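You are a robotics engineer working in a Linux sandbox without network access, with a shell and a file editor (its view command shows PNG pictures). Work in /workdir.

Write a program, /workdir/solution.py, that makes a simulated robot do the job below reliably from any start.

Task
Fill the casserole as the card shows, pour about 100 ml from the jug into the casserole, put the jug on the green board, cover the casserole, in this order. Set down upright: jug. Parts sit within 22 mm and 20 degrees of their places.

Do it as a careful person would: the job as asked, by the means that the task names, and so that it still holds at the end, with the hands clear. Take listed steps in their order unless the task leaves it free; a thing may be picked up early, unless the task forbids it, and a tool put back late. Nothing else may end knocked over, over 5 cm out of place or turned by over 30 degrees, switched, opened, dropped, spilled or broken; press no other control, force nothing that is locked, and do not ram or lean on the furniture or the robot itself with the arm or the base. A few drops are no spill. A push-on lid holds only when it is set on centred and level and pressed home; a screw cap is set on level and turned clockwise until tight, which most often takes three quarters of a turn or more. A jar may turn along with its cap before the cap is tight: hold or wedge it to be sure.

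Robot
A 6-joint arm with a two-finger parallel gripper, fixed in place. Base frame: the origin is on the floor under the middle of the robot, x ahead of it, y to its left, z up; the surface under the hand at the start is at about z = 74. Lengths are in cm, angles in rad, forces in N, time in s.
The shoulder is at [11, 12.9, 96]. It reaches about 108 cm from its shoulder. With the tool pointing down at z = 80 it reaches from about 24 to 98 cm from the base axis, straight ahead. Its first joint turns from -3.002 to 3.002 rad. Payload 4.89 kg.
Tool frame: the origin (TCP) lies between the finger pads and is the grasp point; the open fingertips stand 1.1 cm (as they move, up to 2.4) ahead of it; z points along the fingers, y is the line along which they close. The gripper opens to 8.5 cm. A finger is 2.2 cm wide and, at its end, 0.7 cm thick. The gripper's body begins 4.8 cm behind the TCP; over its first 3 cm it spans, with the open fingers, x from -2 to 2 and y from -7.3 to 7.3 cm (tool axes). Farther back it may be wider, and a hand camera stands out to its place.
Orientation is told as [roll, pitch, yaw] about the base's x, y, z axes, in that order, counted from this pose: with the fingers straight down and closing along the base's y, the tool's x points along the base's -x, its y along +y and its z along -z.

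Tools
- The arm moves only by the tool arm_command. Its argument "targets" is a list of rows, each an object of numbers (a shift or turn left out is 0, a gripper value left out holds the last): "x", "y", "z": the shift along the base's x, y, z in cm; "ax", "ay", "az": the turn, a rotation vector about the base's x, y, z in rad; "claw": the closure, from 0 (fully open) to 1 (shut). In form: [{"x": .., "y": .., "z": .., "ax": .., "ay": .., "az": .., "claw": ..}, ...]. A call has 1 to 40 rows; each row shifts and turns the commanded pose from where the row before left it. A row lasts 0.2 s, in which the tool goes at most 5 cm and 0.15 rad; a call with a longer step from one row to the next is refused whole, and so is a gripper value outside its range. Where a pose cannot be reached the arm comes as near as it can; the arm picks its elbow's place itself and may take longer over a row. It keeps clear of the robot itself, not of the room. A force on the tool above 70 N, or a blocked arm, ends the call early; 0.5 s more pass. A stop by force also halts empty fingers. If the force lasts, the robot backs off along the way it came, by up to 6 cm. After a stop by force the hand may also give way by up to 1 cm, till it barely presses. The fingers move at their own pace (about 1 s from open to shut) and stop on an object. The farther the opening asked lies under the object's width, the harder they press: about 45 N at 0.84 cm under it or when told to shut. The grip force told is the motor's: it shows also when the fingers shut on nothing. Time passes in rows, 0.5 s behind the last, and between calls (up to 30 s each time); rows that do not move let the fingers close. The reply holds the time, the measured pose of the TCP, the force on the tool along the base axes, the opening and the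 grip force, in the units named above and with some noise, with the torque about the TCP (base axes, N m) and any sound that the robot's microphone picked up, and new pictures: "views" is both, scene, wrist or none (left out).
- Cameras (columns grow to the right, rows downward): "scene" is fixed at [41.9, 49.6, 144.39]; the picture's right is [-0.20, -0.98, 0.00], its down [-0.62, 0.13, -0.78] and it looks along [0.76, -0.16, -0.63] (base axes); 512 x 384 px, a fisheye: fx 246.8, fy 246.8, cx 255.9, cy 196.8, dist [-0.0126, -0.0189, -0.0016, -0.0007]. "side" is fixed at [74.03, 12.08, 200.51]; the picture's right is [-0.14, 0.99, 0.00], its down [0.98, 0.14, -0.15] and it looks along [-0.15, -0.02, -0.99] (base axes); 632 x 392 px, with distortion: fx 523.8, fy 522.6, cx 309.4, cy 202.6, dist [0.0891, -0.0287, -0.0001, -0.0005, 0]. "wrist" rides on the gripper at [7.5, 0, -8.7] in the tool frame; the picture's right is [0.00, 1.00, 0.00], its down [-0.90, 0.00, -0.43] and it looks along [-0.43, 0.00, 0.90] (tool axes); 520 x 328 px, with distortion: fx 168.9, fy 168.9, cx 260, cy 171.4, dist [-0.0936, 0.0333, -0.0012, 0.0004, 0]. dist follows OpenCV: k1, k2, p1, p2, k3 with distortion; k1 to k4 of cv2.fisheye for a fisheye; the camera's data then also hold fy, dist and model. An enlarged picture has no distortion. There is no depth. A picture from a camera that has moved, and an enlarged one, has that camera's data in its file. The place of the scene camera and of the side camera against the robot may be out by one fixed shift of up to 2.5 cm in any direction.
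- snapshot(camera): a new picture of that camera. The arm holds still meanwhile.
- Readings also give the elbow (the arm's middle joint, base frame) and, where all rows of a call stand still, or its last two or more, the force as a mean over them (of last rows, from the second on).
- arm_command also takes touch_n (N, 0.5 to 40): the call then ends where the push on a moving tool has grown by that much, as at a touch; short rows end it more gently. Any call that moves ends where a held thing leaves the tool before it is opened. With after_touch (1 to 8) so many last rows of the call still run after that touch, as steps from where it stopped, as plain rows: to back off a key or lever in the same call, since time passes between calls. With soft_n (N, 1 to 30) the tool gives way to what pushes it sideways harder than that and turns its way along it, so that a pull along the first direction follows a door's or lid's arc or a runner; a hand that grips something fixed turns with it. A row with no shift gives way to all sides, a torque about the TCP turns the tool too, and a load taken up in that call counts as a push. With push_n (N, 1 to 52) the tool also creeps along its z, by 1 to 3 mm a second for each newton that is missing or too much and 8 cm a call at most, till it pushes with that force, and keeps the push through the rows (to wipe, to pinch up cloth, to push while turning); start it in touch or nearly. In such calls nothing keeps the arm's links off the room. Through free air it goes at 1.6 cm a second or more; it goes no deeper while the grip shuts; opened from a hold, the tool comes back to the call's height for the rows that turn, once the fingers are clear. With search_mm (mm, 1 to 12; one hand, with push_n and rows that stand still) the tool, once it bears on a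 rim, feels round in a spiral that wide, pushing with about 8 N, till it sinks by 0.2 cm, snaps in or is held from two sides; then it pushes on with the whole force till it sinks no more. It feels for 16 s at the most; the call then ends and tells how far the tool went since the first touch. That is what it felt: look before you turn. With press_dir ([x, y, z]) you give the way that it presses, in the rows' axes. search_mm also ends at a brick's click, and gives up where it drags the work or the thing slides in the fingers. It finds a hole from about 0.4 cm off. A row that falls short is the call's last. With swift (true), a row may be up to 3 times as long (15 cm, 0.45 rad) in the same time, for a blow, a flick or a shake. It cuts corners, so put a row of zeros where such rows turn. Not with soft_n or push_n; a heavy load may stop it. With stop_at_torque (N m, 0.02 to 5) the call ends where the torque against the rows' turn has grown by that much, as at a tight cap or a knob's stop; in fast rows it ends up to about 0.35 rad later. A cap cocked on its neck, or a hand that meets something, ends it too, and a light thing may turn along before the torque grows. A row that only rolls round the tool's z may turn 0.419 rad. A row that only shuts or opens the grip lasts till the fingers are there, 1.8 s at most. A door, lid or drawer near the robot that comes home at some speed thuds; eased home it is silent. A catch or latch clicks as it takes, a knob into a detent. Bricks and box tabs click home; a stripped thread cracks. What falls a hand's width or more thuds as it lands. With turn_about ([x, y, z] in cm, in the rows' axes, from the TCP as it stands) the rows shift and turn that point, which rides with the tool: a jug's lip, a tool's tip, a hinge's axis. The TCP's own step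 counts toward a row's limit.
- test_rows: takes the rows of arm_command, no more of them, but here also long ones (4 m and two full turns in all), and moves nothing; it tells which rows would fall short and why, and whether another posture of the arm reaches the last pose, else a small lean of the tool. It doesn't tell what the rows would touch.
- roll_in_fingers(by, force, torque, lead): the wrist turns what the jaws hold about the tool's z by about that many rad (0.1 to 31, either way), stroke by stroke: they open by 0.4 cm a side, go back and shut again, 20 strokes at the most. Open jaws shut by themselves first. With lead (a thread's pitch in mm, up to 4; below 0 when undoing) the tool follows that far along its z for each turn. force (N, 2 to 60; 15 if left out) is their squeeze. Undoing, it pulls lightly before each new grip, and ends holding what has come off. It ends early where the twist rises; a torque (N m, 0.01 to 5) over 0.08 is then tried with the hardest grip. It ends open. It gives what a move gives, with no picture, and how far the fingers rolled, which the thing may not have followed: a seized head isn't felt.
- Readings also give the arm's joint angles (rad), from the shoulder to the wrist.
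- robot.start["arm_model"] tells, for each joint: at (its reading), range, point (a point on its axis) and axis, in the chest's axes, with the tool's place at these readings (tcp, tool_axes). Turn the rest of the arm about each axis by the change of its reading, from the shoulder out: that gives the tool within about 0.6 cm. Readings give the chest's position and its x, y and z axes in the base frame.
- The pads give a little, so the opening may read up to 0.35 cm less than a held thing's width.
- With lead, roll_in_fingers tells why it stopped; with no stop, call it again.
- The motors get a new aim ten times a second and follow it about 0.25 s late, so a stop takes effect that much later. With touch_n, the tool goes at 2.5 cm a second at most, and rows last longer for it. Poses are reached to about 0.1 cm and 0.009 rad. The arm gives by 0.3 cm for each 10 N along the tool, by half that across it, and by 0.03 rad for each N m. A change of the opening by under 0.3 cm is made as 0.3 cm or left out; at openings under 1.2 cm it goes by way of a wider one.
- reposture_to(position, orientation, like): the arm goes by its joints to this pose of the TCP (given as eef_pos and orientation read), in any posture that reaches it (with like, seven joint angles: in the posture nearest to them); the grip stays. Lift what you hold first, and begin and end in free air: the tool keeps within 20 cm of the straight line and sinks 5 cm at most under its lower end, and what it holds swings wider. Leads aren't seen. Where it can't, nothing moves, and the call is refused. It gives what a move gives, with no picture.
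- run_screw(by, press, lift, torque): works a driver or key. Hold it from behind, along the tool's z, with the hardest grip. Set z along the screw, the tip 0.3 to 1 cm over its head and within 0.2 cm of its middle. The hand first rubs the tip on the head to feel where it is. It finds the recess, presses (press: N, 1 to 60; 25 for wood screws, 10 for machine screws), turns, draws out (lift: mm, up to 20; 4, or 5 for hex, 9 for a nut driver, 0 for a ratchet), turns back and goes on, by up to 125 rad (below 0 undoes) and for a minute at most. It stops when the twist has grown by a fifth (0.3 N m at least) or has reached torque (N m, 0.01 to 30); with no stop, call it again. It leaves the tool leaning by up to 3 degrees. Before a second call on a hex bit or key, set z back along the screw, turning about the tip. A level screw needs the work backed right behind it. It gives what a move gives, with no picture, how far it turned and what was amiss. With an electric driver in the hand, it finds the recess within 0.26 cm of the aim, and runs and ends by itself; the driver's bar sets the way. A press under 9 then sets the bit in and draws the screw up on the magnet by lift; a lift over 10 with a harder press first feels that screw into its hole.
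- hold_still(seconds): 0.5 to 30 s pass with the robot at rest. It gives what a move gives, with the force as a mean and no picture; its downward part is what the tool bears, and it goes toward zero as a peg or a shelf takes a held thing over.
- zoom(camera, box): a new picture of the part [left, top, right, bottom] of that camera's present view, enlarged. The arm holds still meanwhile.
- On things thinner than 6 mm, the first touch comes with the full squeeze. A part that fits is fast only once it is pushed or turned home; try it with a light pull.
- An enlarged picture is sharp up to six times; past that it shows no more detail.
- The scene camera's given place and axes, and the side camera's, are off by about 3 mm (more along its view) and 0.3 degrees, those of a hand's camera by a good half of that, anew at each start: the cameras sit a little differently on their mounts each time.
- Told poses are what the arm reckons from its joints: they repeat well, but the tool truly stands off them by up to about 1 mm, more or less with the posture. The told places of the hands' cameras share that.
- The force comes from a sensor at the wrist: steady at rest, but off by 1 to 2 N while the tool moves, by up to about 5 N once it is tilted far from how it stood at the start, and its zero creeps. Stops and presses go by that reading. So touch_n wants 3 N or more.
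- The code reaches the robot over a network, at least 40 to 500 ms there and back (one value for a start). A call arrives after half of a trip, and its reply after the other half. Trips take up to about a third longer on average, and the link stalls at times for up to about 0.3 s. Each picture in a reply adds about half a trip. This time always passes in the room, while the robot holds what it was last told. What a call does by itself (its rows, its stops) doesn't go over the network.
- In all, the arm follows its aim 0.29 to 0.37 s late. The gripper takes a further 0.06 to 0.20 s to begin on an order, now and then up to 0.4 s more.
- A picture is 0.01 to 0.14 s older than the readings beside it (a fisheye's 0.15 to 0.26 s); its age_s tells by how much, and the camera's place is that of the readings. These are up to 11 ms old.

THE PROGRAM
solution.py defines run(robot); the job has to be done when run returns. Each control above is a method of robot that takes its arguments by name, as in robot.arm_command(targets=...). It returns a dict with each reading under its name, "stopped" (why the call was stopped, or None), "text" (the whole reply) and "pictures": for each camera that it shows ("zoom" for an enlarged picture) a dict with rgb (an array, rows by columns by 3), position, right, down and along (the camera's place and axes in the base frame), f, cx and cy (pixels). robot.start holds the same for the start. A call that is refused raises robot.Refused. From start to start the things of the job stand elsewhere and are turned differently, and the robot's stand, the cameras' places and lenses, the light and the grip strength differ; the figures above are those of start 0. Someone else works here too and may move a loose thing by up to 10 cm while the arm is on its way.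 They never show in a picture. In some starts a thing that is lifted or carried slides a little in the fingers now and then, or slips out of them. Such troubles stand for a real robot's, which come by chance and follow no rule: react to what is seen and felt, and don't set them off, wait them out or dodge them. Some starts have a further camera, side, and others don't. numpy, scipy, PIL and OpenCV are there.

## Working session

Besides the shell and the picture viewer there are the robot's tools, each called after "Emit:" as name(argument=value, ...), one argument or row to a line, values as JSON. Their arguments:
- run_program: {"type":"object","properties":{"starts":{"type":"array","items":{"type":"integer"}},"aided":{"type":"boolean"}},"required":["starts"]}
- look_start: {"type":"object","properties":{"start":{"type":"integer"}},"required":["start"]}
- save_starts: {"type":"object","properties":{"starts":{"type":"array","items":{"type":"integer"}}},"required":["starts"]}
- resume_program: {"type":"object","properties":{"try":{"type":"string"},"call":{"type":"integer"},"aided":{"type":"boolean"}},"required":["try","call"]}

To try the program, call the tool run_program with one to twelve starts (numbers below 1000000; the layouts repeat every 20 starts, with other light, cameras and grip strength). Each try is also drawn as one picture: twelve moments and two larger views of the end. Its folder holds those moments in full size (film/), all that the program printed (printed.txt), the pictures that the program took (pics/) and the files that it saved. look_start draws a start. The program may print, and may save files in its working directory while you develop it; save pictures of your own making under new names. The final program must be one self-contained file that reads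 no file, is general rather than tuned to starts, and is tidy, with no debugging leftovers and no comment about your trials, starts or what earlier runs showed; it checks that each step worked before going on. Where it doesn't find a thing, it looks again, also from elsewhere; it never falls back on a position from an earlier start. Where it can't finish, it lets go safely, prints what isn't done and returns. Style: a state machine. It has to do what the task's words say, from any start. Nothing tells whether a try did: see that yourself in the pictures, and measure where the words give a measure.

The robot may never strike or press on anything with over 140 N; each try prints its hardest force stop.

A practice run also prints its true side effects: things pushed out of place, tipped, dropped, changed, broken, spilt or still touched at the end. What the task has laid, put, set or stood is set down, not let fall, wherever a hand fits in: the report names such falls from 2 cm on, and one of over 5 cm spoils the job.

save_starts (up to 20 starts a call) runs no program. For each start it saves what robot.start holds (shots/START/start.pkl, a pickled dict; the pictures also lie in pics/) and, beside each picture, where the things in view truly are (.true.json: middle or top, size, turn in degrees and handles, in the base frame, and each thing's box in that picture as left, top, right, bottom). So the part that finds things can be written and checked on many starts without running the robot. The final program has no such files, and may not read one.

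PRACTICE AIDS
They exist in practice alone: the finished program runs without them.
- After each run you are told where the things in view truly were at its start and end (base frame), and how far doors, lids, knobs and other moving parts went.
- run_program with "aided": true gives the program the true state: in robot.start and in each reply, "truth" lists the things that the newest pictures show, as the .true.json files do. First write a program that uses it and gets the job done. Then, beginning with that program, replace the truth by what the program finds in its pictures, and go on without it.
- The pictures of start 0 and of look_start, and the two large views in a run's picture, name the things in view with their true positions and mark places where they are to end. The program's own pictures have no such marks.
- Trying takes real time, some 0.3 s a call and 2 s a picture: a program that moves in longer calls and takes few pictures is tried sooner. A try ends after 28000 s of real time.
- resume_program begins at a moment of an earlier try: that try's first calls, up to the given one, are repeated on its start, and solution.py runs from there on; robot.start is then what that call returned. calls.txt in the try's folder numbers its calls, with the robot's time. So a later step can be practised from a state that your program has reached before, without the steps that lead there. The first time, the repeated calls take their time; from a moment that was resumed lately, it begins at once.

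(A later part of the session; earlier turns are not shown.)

Emit:
run_program(
  starts=[11,12,13,14],
  aided=true,
)

```text
start 11: the program ran to its end; ended at 692 s after 338 calls; force stops 0; side effects: none; picture: runs/016_start11/film.png
truly, at the start (base frame, cm): casserole middle [64.0, 19.6, 78.3], turned -93.0 degrees; seared beef joint middle [35.7, -20.4, 76.7], turned 91.0 degrees; seared beef joint middle [36.1, -7.5, 76.7], turned 86.0 degrees; carrot chunk middle [62.2, -24.5, 76.2], turned 145.0 degrees; carrot chunk middle [62.5, -18.1, 76.2], turned 91.0 degrees; carrot chunk middle [62.7, -11.7, 76.2], turned -129.0 degrees; carrot chunk middle [62.9, -5.3, 76.2], turned 141.0 degrees; carrot chunk middle [55.9, -24.3, 76.2], turned 133.0 degrees; potato half middle [49.6, -24.0, 76.0], turned 179.0 degrees; potato half middle [49.9, -17.6, 76.0], turned -90.0 degrees; potato half middle [50.1, -11.3, 76.0], turned -156.0 degrees; potato half middle [50.3, -4.9, 76.0], turned 124.0 degrees; potato half middle [56.6, -5.1, 76.0], turned -165.0 degrees; peeled shallot middle [56.2, -17.9, 76.4], turned 95.0 degrees; peeled shallot middle [56.4, -11.5, 76.4], turned 175.0 degrees; carrot round middle [42.9, -23.8, 75.4], turned -159.0 degrees
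truly, at the end (base frame, cm): casserole middle [64.0, 19.6, 78.3], turned -93.0 degrees; seared beef joint middle [67.4, 19.7, 76.4], turned 85.0 degrees; seared beef joint middle [60.7, 19.9, 76.4], turned 86.0 degrees; carrot chunk middle [71.9, 23.5, 75.9], turned -164.0 degrees; carrot chunk middle [68.8, 26.9, 75.9], turned 166.0 degrees; carrot chunk middle [59.9, 27.6, 75.9], turned 178.0 degrees; carrot chunk middle [64.5, 28.3, 75.9], turned -127.0 degrees; carrot chunk middle [56.4, 24.5, 75.9], turned 127.0 degrees; potato half middle [68.2, 11.8, 75.8], turned 116.0 degrees; potato half middle [59.3, 12.1, 75.8], turned -120.0 degrees; potato half middle [63.6, 10.5, 75.8], turned -94.0 degrees; potato half middle [55.9, 15.5, 75.8], turned -156.0 degrees; potato half middle [71.6, 14.7, 75.8], turned 146.0 degrees; peeled shallot middle [72.8, 19.1, 76.2], turned 111.0 degrees; peeled shallot middle [55.0, 20.0, 76.2], turned -175.0 degrees; carrot round middle [66.9, 17.2, 78.9], turned -134.0 degrees
162 again: what was held has left the fingers
196 again: the arm did not get there (stopped in row 5: the held thing left the tool; the commanded pose is now the measured one)
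Done: filled, 101 ml poured, the jug on the board, the lid on.

start 12: the program ran to its end; ended at 656 s after 330 calls; force stops 0; side effects: none; picture: runs/016_start12/film.png
truly, at the start (base frame, cm): casserole middle [70.5, -42.7, 78.3], turned -138.0 degrees; seared beef joint middle [47.8, -53.7, 76.7], turned -47.0 degrees; seared beef joint middle [56.3, -63.6, 76.7], turned -52.0 degrees; carrot chunk middle [25.5, -68.6, 76.2], turned 7.0 degrees; carrot chunk middle [29.6, -73.5, 76.2], turned -46.0 degrees; carrot chunk middle [33.8, -78.4, 76.2], turned 94.0 degrees; carrot chunk middle [37.9, -83.2, 76.2], turned 3.0 degrees; carrot chunk middle [30.3, -64.5, 76.2], turned -4.0 degrees; potato half middle [35.1, -60.5, 76.0], turned 42.0 degrees; potato half middle [39.2, -65.3, 76.0], turned 132.0 degrees; potato half middle [43.4, -70.2, 76.0], turned 66.0 degrees; potato half middle [47.5, -75.1, 76.0], turned -14.0 degrees; potato half middle [42.7, -79.2, 76.0], turned 57.0 degrees; peeled shallot middle [34.4, -69.4, 76.4], turned -43.0 degrees; peeled shallot middle [38.6, -74.3, 76.4], turned 38.0 degrees; carrot round middle [40.2, -56.1, 75.4], turned 64.0 degrees
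truly, at the end (base frame, cm): casserole middle [70.5, -42.7, 78.3], turned -138.0 degrees; seared beef joint middle [68.2, -40.3, 76.4], turned 41.0 degrees; seared beef joint middle [72.6, -45.4, 76.4], turned 42.0 degrees; carrot chunk middle [73.3, -34.2, 75.9], turned 7.0 degrees; carrot chunk middle [77.2, -36.7, 75.9], turned -111.0 degrees; carrot chunk middle [79.0, -40.9, 75.9], turned 176.0 degrees; carrot chunk middle [78.8, -45.4, 75.9], turned 55.0 degrees; carrot chunk middle [68.6, -34.1, 75.9], turned -13.0 degrees; potato half middle [61.8, -40.1, 75.8], turned 163.0 degrees; potato half middle [61.7, -44.9, 75.8], turned -167.0 degrees; potato half middle [64.3, -48.9, 75.8], turned 43.0 degrees; potato half middle [72.4, -51.5, 75.8], turned -77.0 degrees; potato half middle [68.1, -51.2, 75.8], turned 71.0 degrees; peeled shallot middle [64.4, -36.2, 76.2], turned -24.0 degrees; peeled shallot middle [76.3, -49.2, 76.2], turned 57.0 degrees; carrot round middle [70.0, -38.8, 78.9], turned 69.0 degrees
188 again: the fingers closed on no carrot chunk
554 again: the arm did not get there (None)
557 again: the arm did not get there (None)
590 again: the arm did not get there (None)
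592 again: the arm did not get there (None)
Done: filled, 101 ml poured, the jug on the board, the lid on.

start 13: the program ran to its end; ended at 606 s after 320 calls; force stops 0; side effects: none; picture: runs/016_start13/film.png
truly, at the start (base frame, cm): casserole middle [69.2, 18.7, 78.3], turned -89.0 degrees; seared beef joint middle [65.3, -16.1, 76.7], turned -104.0 degrees; seared beef joint middle [61.5, -28.5, 76.7], turned -109.0 degrees; carrot chunk middle [40.7, -5.2, 76.2], turned -50.0 degrees; carrot chunk middle [38.9, -11.3, 76.2], turned -104.0 degrees; carrot chunk middle [37.0, -17.5, 76.2], turned 36.0 degrees; carrot chunk middle [35.1, -23.6, 76.2], turned -54.0 degrees; carrot chunk middle [46.8, -7.1, 76.2], turned -62.0 degrees; potato half middle [52.8, -8.9, 76.0], turned -16.0 degrees; potato half middle [50.9, -15.1, 76.0], turned 74.0 degrees; potato half middle [49.0, -21.2, 76.0], turned 9.0 degrees; potato half middle [47.1, -27.3, 76.0], turned -71.0 degrees; potato half middle [41.1, -25.4, 76.0], turned -1.0 degrees; peeled shallot middle [44.9, -13.2, 76.4], turned -101.0 degrees; peeled shallot middle [43.0, -19.3, 76.4], turned -20.0 degrees; carrot round middle [59.2, -10.9, 75.4], turned 6.0 degrees
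truly, at the end (base frame, cm): casserole middle [69.2, 18.7, 78.3], turned -89.0 degrees; seared beef joint middle [65.9, 18.4, 76.4], turned -90.0 degrees; seared beef joint middle [72.5, 18.9, 76.4], turned -90.0 degrees; carrot chunk middle [69.1, 27.5, 75.9], turned 48.0 degrees; carrot chunk middle [61.3, 23.1, 75.9], turned -114.0 degrees; carrot chunk middle [64.5, 26.5, 75.9], turned -1.0 degrees; carrot chunk middle [73.5, 26.5, 75.9], turned 48.0 degrees; carrot chunk middle [76.8, 23.3, 75.9], turned -21.0 degrees; potato half middle [69.5, 9.7, 75.8], turned -88.0 degrees; potato half middle [64.9, 10.6, 75.8], turned 64.0 degrees; potato half middle [73.9, 11.1, 75.8], turned -64.0 degrees; potato half middle [77.1, 14.3, 75.8], turned -27.0 degrees; potato half middle [61.5, 14.0, 75.8], turned 31.0 degrees; peeled shallot middle [60.3, 18.5, 76.2], turned -81.0 degrees; peeled shallot middle [78.0, 18.8, 76.2], turned 9.0 degrees; carrot round middle [66.0, 20.9, 78.9], turned 12.0 degrees
231 again: the arm did not get there (stopped in row 5: the held thing left the tool; the commanded pose is now the measured one)
Done: filled, 102 ml poured, the jug on the board, the lid on.

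start 14: the program ran to its end; ended at 553 s after 303 calls; force stops 0; side effects: none; picture: runs/016_start14/film.png
truly, at the start (base frame, cm): casserole middle [68.7, 12.0, 78.3], turned -92.0 degrees; seared beef joint middle [73.1, -45.7, 76.7], turned 139.0 degrees; seared beef joint middle [63.7, -36.7, 76.7], turned 134.0 degrees; carrot chunk middle [93.8, -28.6, 76.2], turned -167.0 degrees; carrot chunk middle [89.2, -24.1, 76.2], turned 140.0 degrees; carrot chunk middle [84.5, -19.7, 76.2], turned -81.0 degrees; carrot chunk middle [79.9, -15.3, 76.2], turned -171.0 degrees; carrot chunk middle [89.4, -33.1, 76.2], turned -178.0 degrees; potato half middle [85.1, -37.7, 76.0], turned -133.0 degrees; potato half middle [80.4, -33.2, 76.0], turned -42.0 degrees; potato half middle [75.8, -28.8, 76.0], turned -108.0 degrees; potato half middle [71.2, -24.4, 76.0], turned 172.0 degrees; potato half middle [75.6, -19.8, 76.0], turned -117.0 degrees; peeled shallot middle [84.8, -28.7, 76.4], turned 143.0 degrees; peeled shallot middle [80.2, -24.3, 76.4], turned -137.0 degrees; carrot round middle [80.4, -42.5, 75.4], turned -110.0 degrees
truly, at the end (base frame, cm): casserole middle [68.7, 12.0, 78.3], turned -92.0 degrees; seared beef joint middle [72.1, 12.1, 76.4], turned 88.0 degrees; seared beef joint middle [65.4, 12.2, 76.4], turned 88.0 degrees; carrot chunk middle [61.2, 16.8, 75.9], turned -1.0 degrees; carrot chunk middle [73.4, 19.6, 75.9], turned -146.0 degrees; carrot chunk middle [69.0, 20.9, 75.9], turned 21.0 degrees; carrot chunk middle [64.6, 19.8, 75.9], turned 139.0 degrees; carrot chunk middle [76.5, 16.3, 75.9], turned -128.0 degrees; potato half middle [76.4, 7.4, 75.8], turned 146.0 degrees; potato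 half middle [73.1, 4.3, 75.8], turned -59.0 degrees; potato half middle [68.7, 2.9, 75.8], turned -93.0 degrees; potato half middle [64.3, 4.3, 75.8], turned -123.0 degrees; potato half middle [60.9, 7.7, 75.8], turned -153.0 degrees; peeled shallot middle [77.6, 11.8, 76.2], turned 163.0 degrees; peeled shallot middle [59.8, 12.3, 76.2], turned -120.0 degrees; carrot round middle [71.9, 9.8, 78.9], turned -86.0 degrees
Done: filled, 101 ml poured, the jug on the board, the lid on.
```

```bash
cd /workdir && python dev/an.py 016; cat > dev/tailog.sh <<'E'
#!/bin/bash
# tailog.sh RUN FROM TO [pattern to drop] : log lines in a time span
awk -v a=$2 -v b=$3 '$1+0>=a && $1+0<=b' /workdir/runs/$1/log.txt | grep -v "${4:-  pic }" | cut -c1-${W:-150}
E
chmod +x dev/tailog.sh; dev/tailog.sh 016_start12 470 700 | grep -v 'spot_'
```

```text
== 016_start11 end t  691.1 
    162.0 ! what was held has left the fingers | take_piece  [ 62.74 -11.6   88.06] y-12 p0 r-0 w2.45/2.52 0.1N [ 0.   0.2 -0
    196.1 ! the arm did not get there (stopped in row 5: the held thin | take_piece  [ 56.03 -24.18  88.04] y-26 p0 r0 w2.45/2.52 0.1N [-0.3 -0.1 -0.
   worst piece: off 0.3 cm, turn 3, tilt 0
== 016_start12 end t  655.1 
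    188.5 ! the fingers closed on no carrot chunk | take_piece  [ 25.49 -68.74  77.73] y-74 p0 r0 w1.55/1.56 0.1N [0.1 1.  0.8] 
    554.2 ! the arm did not get there (None) | gauge_wine  [ 78.54 -32.36 100.95] y-138 p45 r0 w5.28/4.30 22.1N [-0.8  1.4 
    556.8 ! the arm did not get there (None) | gauge_wine  [ 78.68 -32.35 100.96] y-138 p45 r0 w5.28/4.30 22.5N [-1.   1.3 
    589.7 ! the arm did not get there (None) | gauge_wine  [ 78.37 -34.24 100.95] y-137 p45 r0 w5.28/4.30 22.4N [-0.8  1.  
    592.4 ! the arm did not get there (None) | gauge_wine  [ 78.56 -34.02 100.91] y-137 p45 r0 w5.28/4.30 22.1N [-1.3  1.1 
   worst piece: off 0.5 cm, turn 1, tilt 0
== 016_start13 end t  606.2 
    230.6 ! the arm did not get there (stopped in row 5: the held thin | take_piece  [ 47.14 -27.31  88.02] y-72 p0 r0 w2.80/2.75 0.1N [-0.2  0.  -0.
   worst piece: off 0.3 cm, turn 5, tilt 0
== 016_start14 end t  553.2 
   worst piece: off 0.4 cm, turn 3, tilt 0
 471.5   # [ 40.18 -56.29  79.3 ] y-59 p-0 r-0 w5.53/5.46 0.0N [ 0.1  0.3 -0.2] 
 473.2   # [ 40.23 -56.26  77.3 ] y-59 p0 r0 w5.53/5.46 0.1N [0.3 0.2 0.5] 
 474.8   # [ 40.24 -56.26  77.32] y-59 p0 r0 w3.60/3.24 8.0N [0.2 0.3 0.4] 
 476.6   # [ 40.17 -56.29  88.06] y-59 p0 r-0 w3.60/3.24 8.0N [-0.1  0.4 -0.4] 
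 476.6 STATE decide
 476.6 STATE place_piece
 479.5   # [ 70.14 -38.92  88.  ] y-54 p-0 r0 w3.60/3.24 7.6N [-0.9  0.8 -0.6] 
 479.5      track_pot -> [ 70.4  -42.86] z74.05 y-138 q0.99
 481.4   # [ 70.1  -38.95  82.81] y-54 p-0 r-0 w3.60/3.24 8.6N [-0.7  0.8  0.6] 
 484.0   # [ 70.05 -38.88  80.85] y-54 p0 r0 w3.60/3.24 8.1N [-0.8  0.6  0.5] stopped in row 9: the force on the tool changed by as much as was asked;
 485.4   # [ 70.05 -38.88  80.87] y-54 p0 r0 w4.25/4.30 0.0N [-0.8  0.4  0.1] 
 487.1   # [ 70.05 -38.87  88.03] y-54 p0 r0 w4.25/4.30 0.0N [-0.2  0.2 -0.1] 
 487.1 STATE check_piece
 487.1      find_pieces -> [carrot round[ 70.01 -38.86] z78.38 y0 q0.86]
 487.1 STATE decide
 487.1 STATE choose_piece
 487.1 STATE take_piece
 491.2   # [ 46.4  -63.51  88.01] y-141 p-0 r-0 w3.45/3.50 0.0N [0.1 0.5 0.2] 
 491.2      find_pieces -> [herb bundle[ 46.48 -63.38] z74.85 y38 q0.72]
 493.6   # [ 46.49 -63.36  79.09] y-142 p-0 r0 w3.45/3.50 0.1N [0.  0.7 0.4] 
 495.3   # [ 46.48 -63.36  77.48] y-142 p0 r0 w3.45/3.50 0.1N [-0.8  0.1  0.1] 
 495.3      find_pieces -> [herb bundle[ 46.47 -63.38] z74.85 y38 q0.74]
 498.2   # [ 46.48 -63.36  77.51] y-142 p0 r0 w1.80/1.35 11.2N [-0.8  0.4  0.3] 
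 500.1   # [ 46.46 -63.32  88.05] y-142 p0 r-0 w1.80/1.35 10.9N [-0.7  0.3 -0.6] 
 500.1 STATE decide
 500.1 STATE place_piece
 502.8   # [ 67.02 -41.74  88.01] y-98 p-0 r-0 w1.80/1.35 11.2N [-0.5  0.2  0.3] 
 502.8      track_pot -> [ 70.4 -42.8] z74.05 y-138 q1.00
 504.6   # [ 66.92 -41.78  82.66] y-97 p-0 r0 w1.80/1.35 10.8N [0.  1.1 0.7] 
 507.1   # [ 66.92 -41.71  81.05] y-97 p-0 r0 w1.80/1.35 10.6N [-0.7  0.4  0.9] stopped in row 9: the force on the tool changed by as much as was aske
 508.7   # [ 66.92 -41.71  81.06] y-98 p-0 r0 w2.45/2.50 0.1N [-0.2 -0.2  0. ] 
 510.2   # [ 66.91 -41.7   88.  ] y-98 p-0 r0 w2.45/2.50 0.1N [0.7 0.2 0.8] 
 510.2 STATE check_piece
 510.2      find_pieces -> [herb bundle[ 66.78 -41.97] z78.38 y82 q0.75]
 510.2 STATE decide
 510.2 STATE inspect_filling
 514.8   # [ 70.72 -42.72  95.27] y7 p-8 r-0 w8.53/8.53 0.0N [-0.4  0.4 -0.2] 
 514.8      track_pot -> [ 70.49 -42.77] z74.05 y-138 q1.00
 514.8      find_pieces -> [carrot chunk[ 78.98 -45.49] z74.58 y0 q0.68]
 514.8      find_pieces -> [carrot chunk[ 79.13 -40.99] z74.58 y0 q0.68]
 514.8      find_pieces -> [carrot chunk[ 77.29 -36.78] z74.58 y0 q0.54]
 514.8      find_pieces -> [carrot chunk[ 73.45 -34.25] z74.58 y0 q0.65]
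 514.8      find_pieces -> [carrot chunk[ 68.69 -34.1 ] z74.58 y0 q0.66]
 514.8      find_pieces -> [potato half[ 72.47 -51.76] z74.58 y103 q0.87]
 514.8      find_pieces -> [potato half[ 64.28 -49.  ] z74.58 y48 q0.95, potato half[ 68.13 -51.3 ] z74.58 y81 q0.93]
 514.8      find_pieces -> [potato half[ 64.28 -48.98] z74.58 y48 q0.95]
 514.8      find_pieces -> [potato half[ 61.78 -44.91] z74.58 y13 q0.92]
 514.8      find_pieces -> [potato half[ 62.01 -40.21] z74.58 y-24 q0.88]
 514.8      find_pieces -> [shallot[ 76.47 -49.36] z74.58 y0 q0.73]
 514.8      find_pieces -> [shallot[ 64.53 -36.29] z74.58 y0 q0.86]
 514.8      find_pieces -> [carrot round[ 70.97 -46.68] z78.38 y0 q0.80]
 514.8      find_pieces -> [carrot round[ 70.1  -38.82] z78.38 y0 q0.71]
 514.8      find_pieces -> [herb bundle[ 66.91 -42.26] z78.38 y82 q0.76]
 521.9   # [ 40.9  -64.31 106.85] y-62 p-3 r0 w8.53/8.53 0.1N [ 0.7  0.3 -0.1] 
 521.9      find_board -> [ 42.22 -66.87] z74.85 y40 q0.95
 521.9 STATE decide
 521.9 STATE take_jug
 521.9 STATE search_jug_and_lid
 526.0   # [ 75.76 -26.48 115.23] y-21 p-0 r0 w8.53/8.53 0.1N [-0.7  0.2 -0.1] 
 526.0      fit_lid -> [104.38 -14.96] z74.05 y0 q1.00
 526.0      fit_wine -> [ 71.03 -12.3 ] z74.05 yNone q0.93
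 526.0 STATE decide
 526.0 STATE take_jug
 530.3   # [ 76.55 -13.34  90.99] y-11 p-11 r0 w8.53/8.53 0.0N [-0.3  0.2  0. ] 
 530.3      fit_jug -> [ 70.72 -13.52] z74.05 y37 q1.00
 530.3      fit_jug -> [ 70.72 -13.52] z74.05 y37 q1.00
 535.8   # [75.83 -9.66 88.1 ] y-143 p45 r0 w8.53/8.53 0.1N [-1.4  1.   0.6] 
 537.1   # [75.8  -9.77 86.04] y-143 p45 r0 w8.53/8.53 0.2N [-1.7  1.2  0.9] 
 537.1      fit_wine -> [ 70.46 -13.56] z74.05 yNone q1.00
 537.1      wine_level -> [74.21, 119.47]
 539.6   # [ 74.11 -10.93  83.93] y-143 p45 r0 w8.53/8.53 0.0N [-1.3  0.5  0.5] 
 539.6      fit_wine -> [ 70.4  -13.61] z74.05 yNone q1.00
 539.6      wine_level -> [74.25, 118.73]
 542.2   # [ 72.45 -12.29  81.7 ] y-143 p45 r0 w8.53/8.53 0.0N [-0.8  1.   0. ] 
 542.2      fit_wine -> [ 70.4  -13.61] z74.05 yNone q0.96
 542.2      wine_level -> [74.25, 118.73]
 544.9   # [ 70.69 -13.48  79.72] y-143 p45 r0 w8.53/8.53 0.1N [-0.6  0.4  0. ] 
 544.9      fit_wine -> [ 70.35 -13.61] z74.05 yNone q1.00
 544.9      wine_level -> [74.25, 117.24]
 547.1   # [ 70.68 -13.47  79.71] y-143 p45 r0 w5.28/4.30 22.8N [-1.2  0.5  0.2] 
 549.8   # [ 70.72 -13.5   90.33] y-143 p45 r0 w5.28/4.30 22.8N [-1.6  0.2 -2.8] 
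 549.8 STATE decide
 549.8 STATE gauge_wine
 554.2   # [ 78.54 -32.36 100.95] y-138 p45 r0 w5.28/4.30 22.1N [-0.8  1.4 -2.5] 
 554.2 DISTURBED the arm did not get there (None)
 554.2 STATE recover
 555.5   # [ 78.53 -32.36 100.93] y-138 p45 r0 w5.28/4.30 22.4N [-0.9  1.4 -2.9] 
 555.5 STATE decide
 555.5 STATE gauge_wine
 556.8   # [ 78.68 -32.35 100.96] y-138 p45 r0 w5.28/4.30 22.5N [-1.   1.3 -2.8] 
 556.8 DISTURBED the arm did not get there (None)
 556.8 STATE recover
 558.0   # [ 78.68 -32.35 100.97] y-138 p45 r0 w5.28/4.30 22.7N [-1.2  1.3 -2.9] 
 558.0 STATE decide
 558.0 STATE gauge_wine
 560.3   # [ 77.83 -35.92 101.48] y-137 p45 r0 w5.28/4.30 22.4N [-1.8  1.7 -2.5] 
 560.3      wine_level -> [95.98, 118.73]
 560.3      track_pot -> [ 70.24 -42.77] z74.05 y-138 q0.95
 560.3 STATE pour
 565.2   # [ 69.25 -43.97  86.77] y-138 p45 r-0 w5.28/4.30 22.5N [-1.7  0.7 -2.5] 
 574.0   # [ 70.4  -42.86  86.18] y-137 p-18 r-0 w5.28/4.30 22.7N [ 0.3  0.3 -2.7] 
 579.7   # [ 70.07 -43.21  85.77] y-137 p-37 r-0 w5.28/4.30 21.7N [-0.2  0.  -2. ] 
 584.9   # [ 69.19 -43.95  86.72] y-138 p45 r0 w5.28/4.30 21.7N [-0.8  1.  -1.1] 
 584.9 STATE gauge_wine
 589.7   # [ 78.37 -34.24 100.95] y-137 p45 r0 w5.28/4.30 22.4N [-0.8  1.  -0.9] 
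 589.7 DISTURBED the arm did not get there (None)
 589.7 STATE recover
 590.9   # [ 78.38 -34.26 100.91] y-137 p45 r0 w5.28/4.30 23.0N [-0.6  0.7 -0.9] 
 590.9 STATE decide
 590.9 STATE gauge_wine
 592.4   # [ 78.56 -34.02 100.91] y-137 p45 r0 w5.28/4.30 22.1N [-1.3  1.1 -2.3] 
 592.4 DISTURBED the arm did not get there (None)
 592.4 STATE recover
 593.6   # [ 78.53 -34.03 100.94] y-137 p45 r0 w5.28/4.30 22.3N [-1.1  1.  -1.9] 
 593.6 STATE decide
 593.6 STATE gauge_wine
 595.7   # [ 77.82 -35.92 101.51] y-137 p45 r0 w5.28/4.30 22.5N [-1.4  1.5 -2.1] 
 595.7      wine_level -> [95.99, 17.81]
 595.7      track_pot -> [ 70.34 -42.86] z74.05 y-138 q0.98
 595.7 STATE put_jug
 601.0   # [ 54.99 -54.26 100.44] y-136 p45 r-0 w5.28/4.30 22.6N [-1.   1.7 -1.9] 
 601.0      track_board -> [ 43.02 -66.17] z74.85 y40 q0.97
 605.0   # [ 42.28 -66.79  90.27] y-135 p45 r0 w5.28/4.30 22.3N [-0.8  1.1 -1.3] 
 605.0      wine_level -> [84.77, 17.07]
 607.8   # [ 42.19 -66.95  81.98] y-135 p45 r0 w5.28/4.30 22.7N [-1.   1.1 -0.7] 
 610.7   # [ 42.18 -66.93  80.48] y-135 p45 r0 w5.28/4.30 22.4N [-0.6  0.6  0. ] stopped in row 11: the force on the tool changed by as much as was as
 612.6   # [ 42.18 -66.93  80.48] y-135 p45 r0 w8.53/8.53 0.2N [-1.1  0.8  0.1] 
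 614.6   # [ 46.72 -62.42  86.83] y-135 p45 r0 w8.53/8.53 0.1N [-1.3  0.6 -0.1] 
 614.6 STATE check_jug
 614.6      fit_wine -> [ 42.05 -67.15] z74.85 yNone q1.00
 618.9   # [ 40.84 -64.27 106.92] y-62 p-3 r0 w8.53/8.53 0.1N [-0.1  0.5 -0.3] 
 618.9      find_board -> [ 42.26 -66.88] z74.85 y40 q0.95
 618.9 STATE decide
 618.9 STATE take_lid
 623.9   # [ 92.98 -13.31  94.16] y-8 p-0 r0 w8.53/8.53 0.1N [-0.7  0.2 -0.9] 
 623.9      fit_lid -> [104.38 -14.96] z74.05 y0 q1.00
 626.1   # [103.91 -14.92  86.19] y-9 p25 r0 w6.53/6.50 0.0N [-0.2  0.4 -0.2] 
 626.1      fit_lid -> [104.34 -14.98] z74.05 y0 q0.95
 629.2   # [103.91 -14.91  82.61] y-8 p26 r0 w6.53/6.50 0.0N [0.7 0.5 0.1] 
 629.2      fit_lid -> [104.4  -14.98] z74.05 y0 q0.94
 631.8   # [103.92 -14.89  80.18] y-9 p26 r-0 w6.53/6.50 0.1N [ 0.7  1.5 -0.6] 
 631.8      fit_lid -> [104.43 -15.01] z74.05 y0 q0.94
 634.0   # [103.9  -14.89  80.22] y-9 p26 r-0 w3.95/2.80 23.6N [0.  1.1 0.2] 
 636.9   # [103.96 -14.93  91.62] y-9 p26 r-0 w3.95/2.80 23.5N [ 0.5  0.5 -6.5] 
 636.9 STATE cover
 642.8   # [ 70.07 -42.43  97.14] y-34 p26 r0 w3.95/2.80 23.9N [ 1.1  1.1 -5.3] 
 642.8      track_pot -> [ 70.4  -42.77] z74.05 y-138 q0.99
 645.7   # [ 70.13 -42.5   90.59] y-34 p26 r-0 w3.95/2.80 23.8N [ 0.4  1.4 -6.4] 
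 649.9   # [ 70.11 -42.51  88.07] y-33 p26 r-0 w3.95/2.80 23.5N [ 0.1  1.6 -5.6] stopped in row 16: the force on the tool changed by as much as was as
 651.5   # [ 70.12 -42.54  88.07] y-33 p26 r0 w6.47/6.50 0.1N [0.5 1.  0.2] 
 653.1   # [ 70.05 -42.46  94.02] y-34 p26 r0 w6.47/6.50 0.1N [ 0.5  1.4 -1.1] 
 653.1 STATE check_lid
 655.1   # [ 70.12 -42.55 105.34] y-34 p-0 r-0 w8.47/8.53 0.1N [-0.1  0.4  0.3] 
 655.1      fit_lid -> [ 70.49 -42.92] z81.95 y0 q0.97
 655.1 STATE decide
 655.1 STATE finish
```

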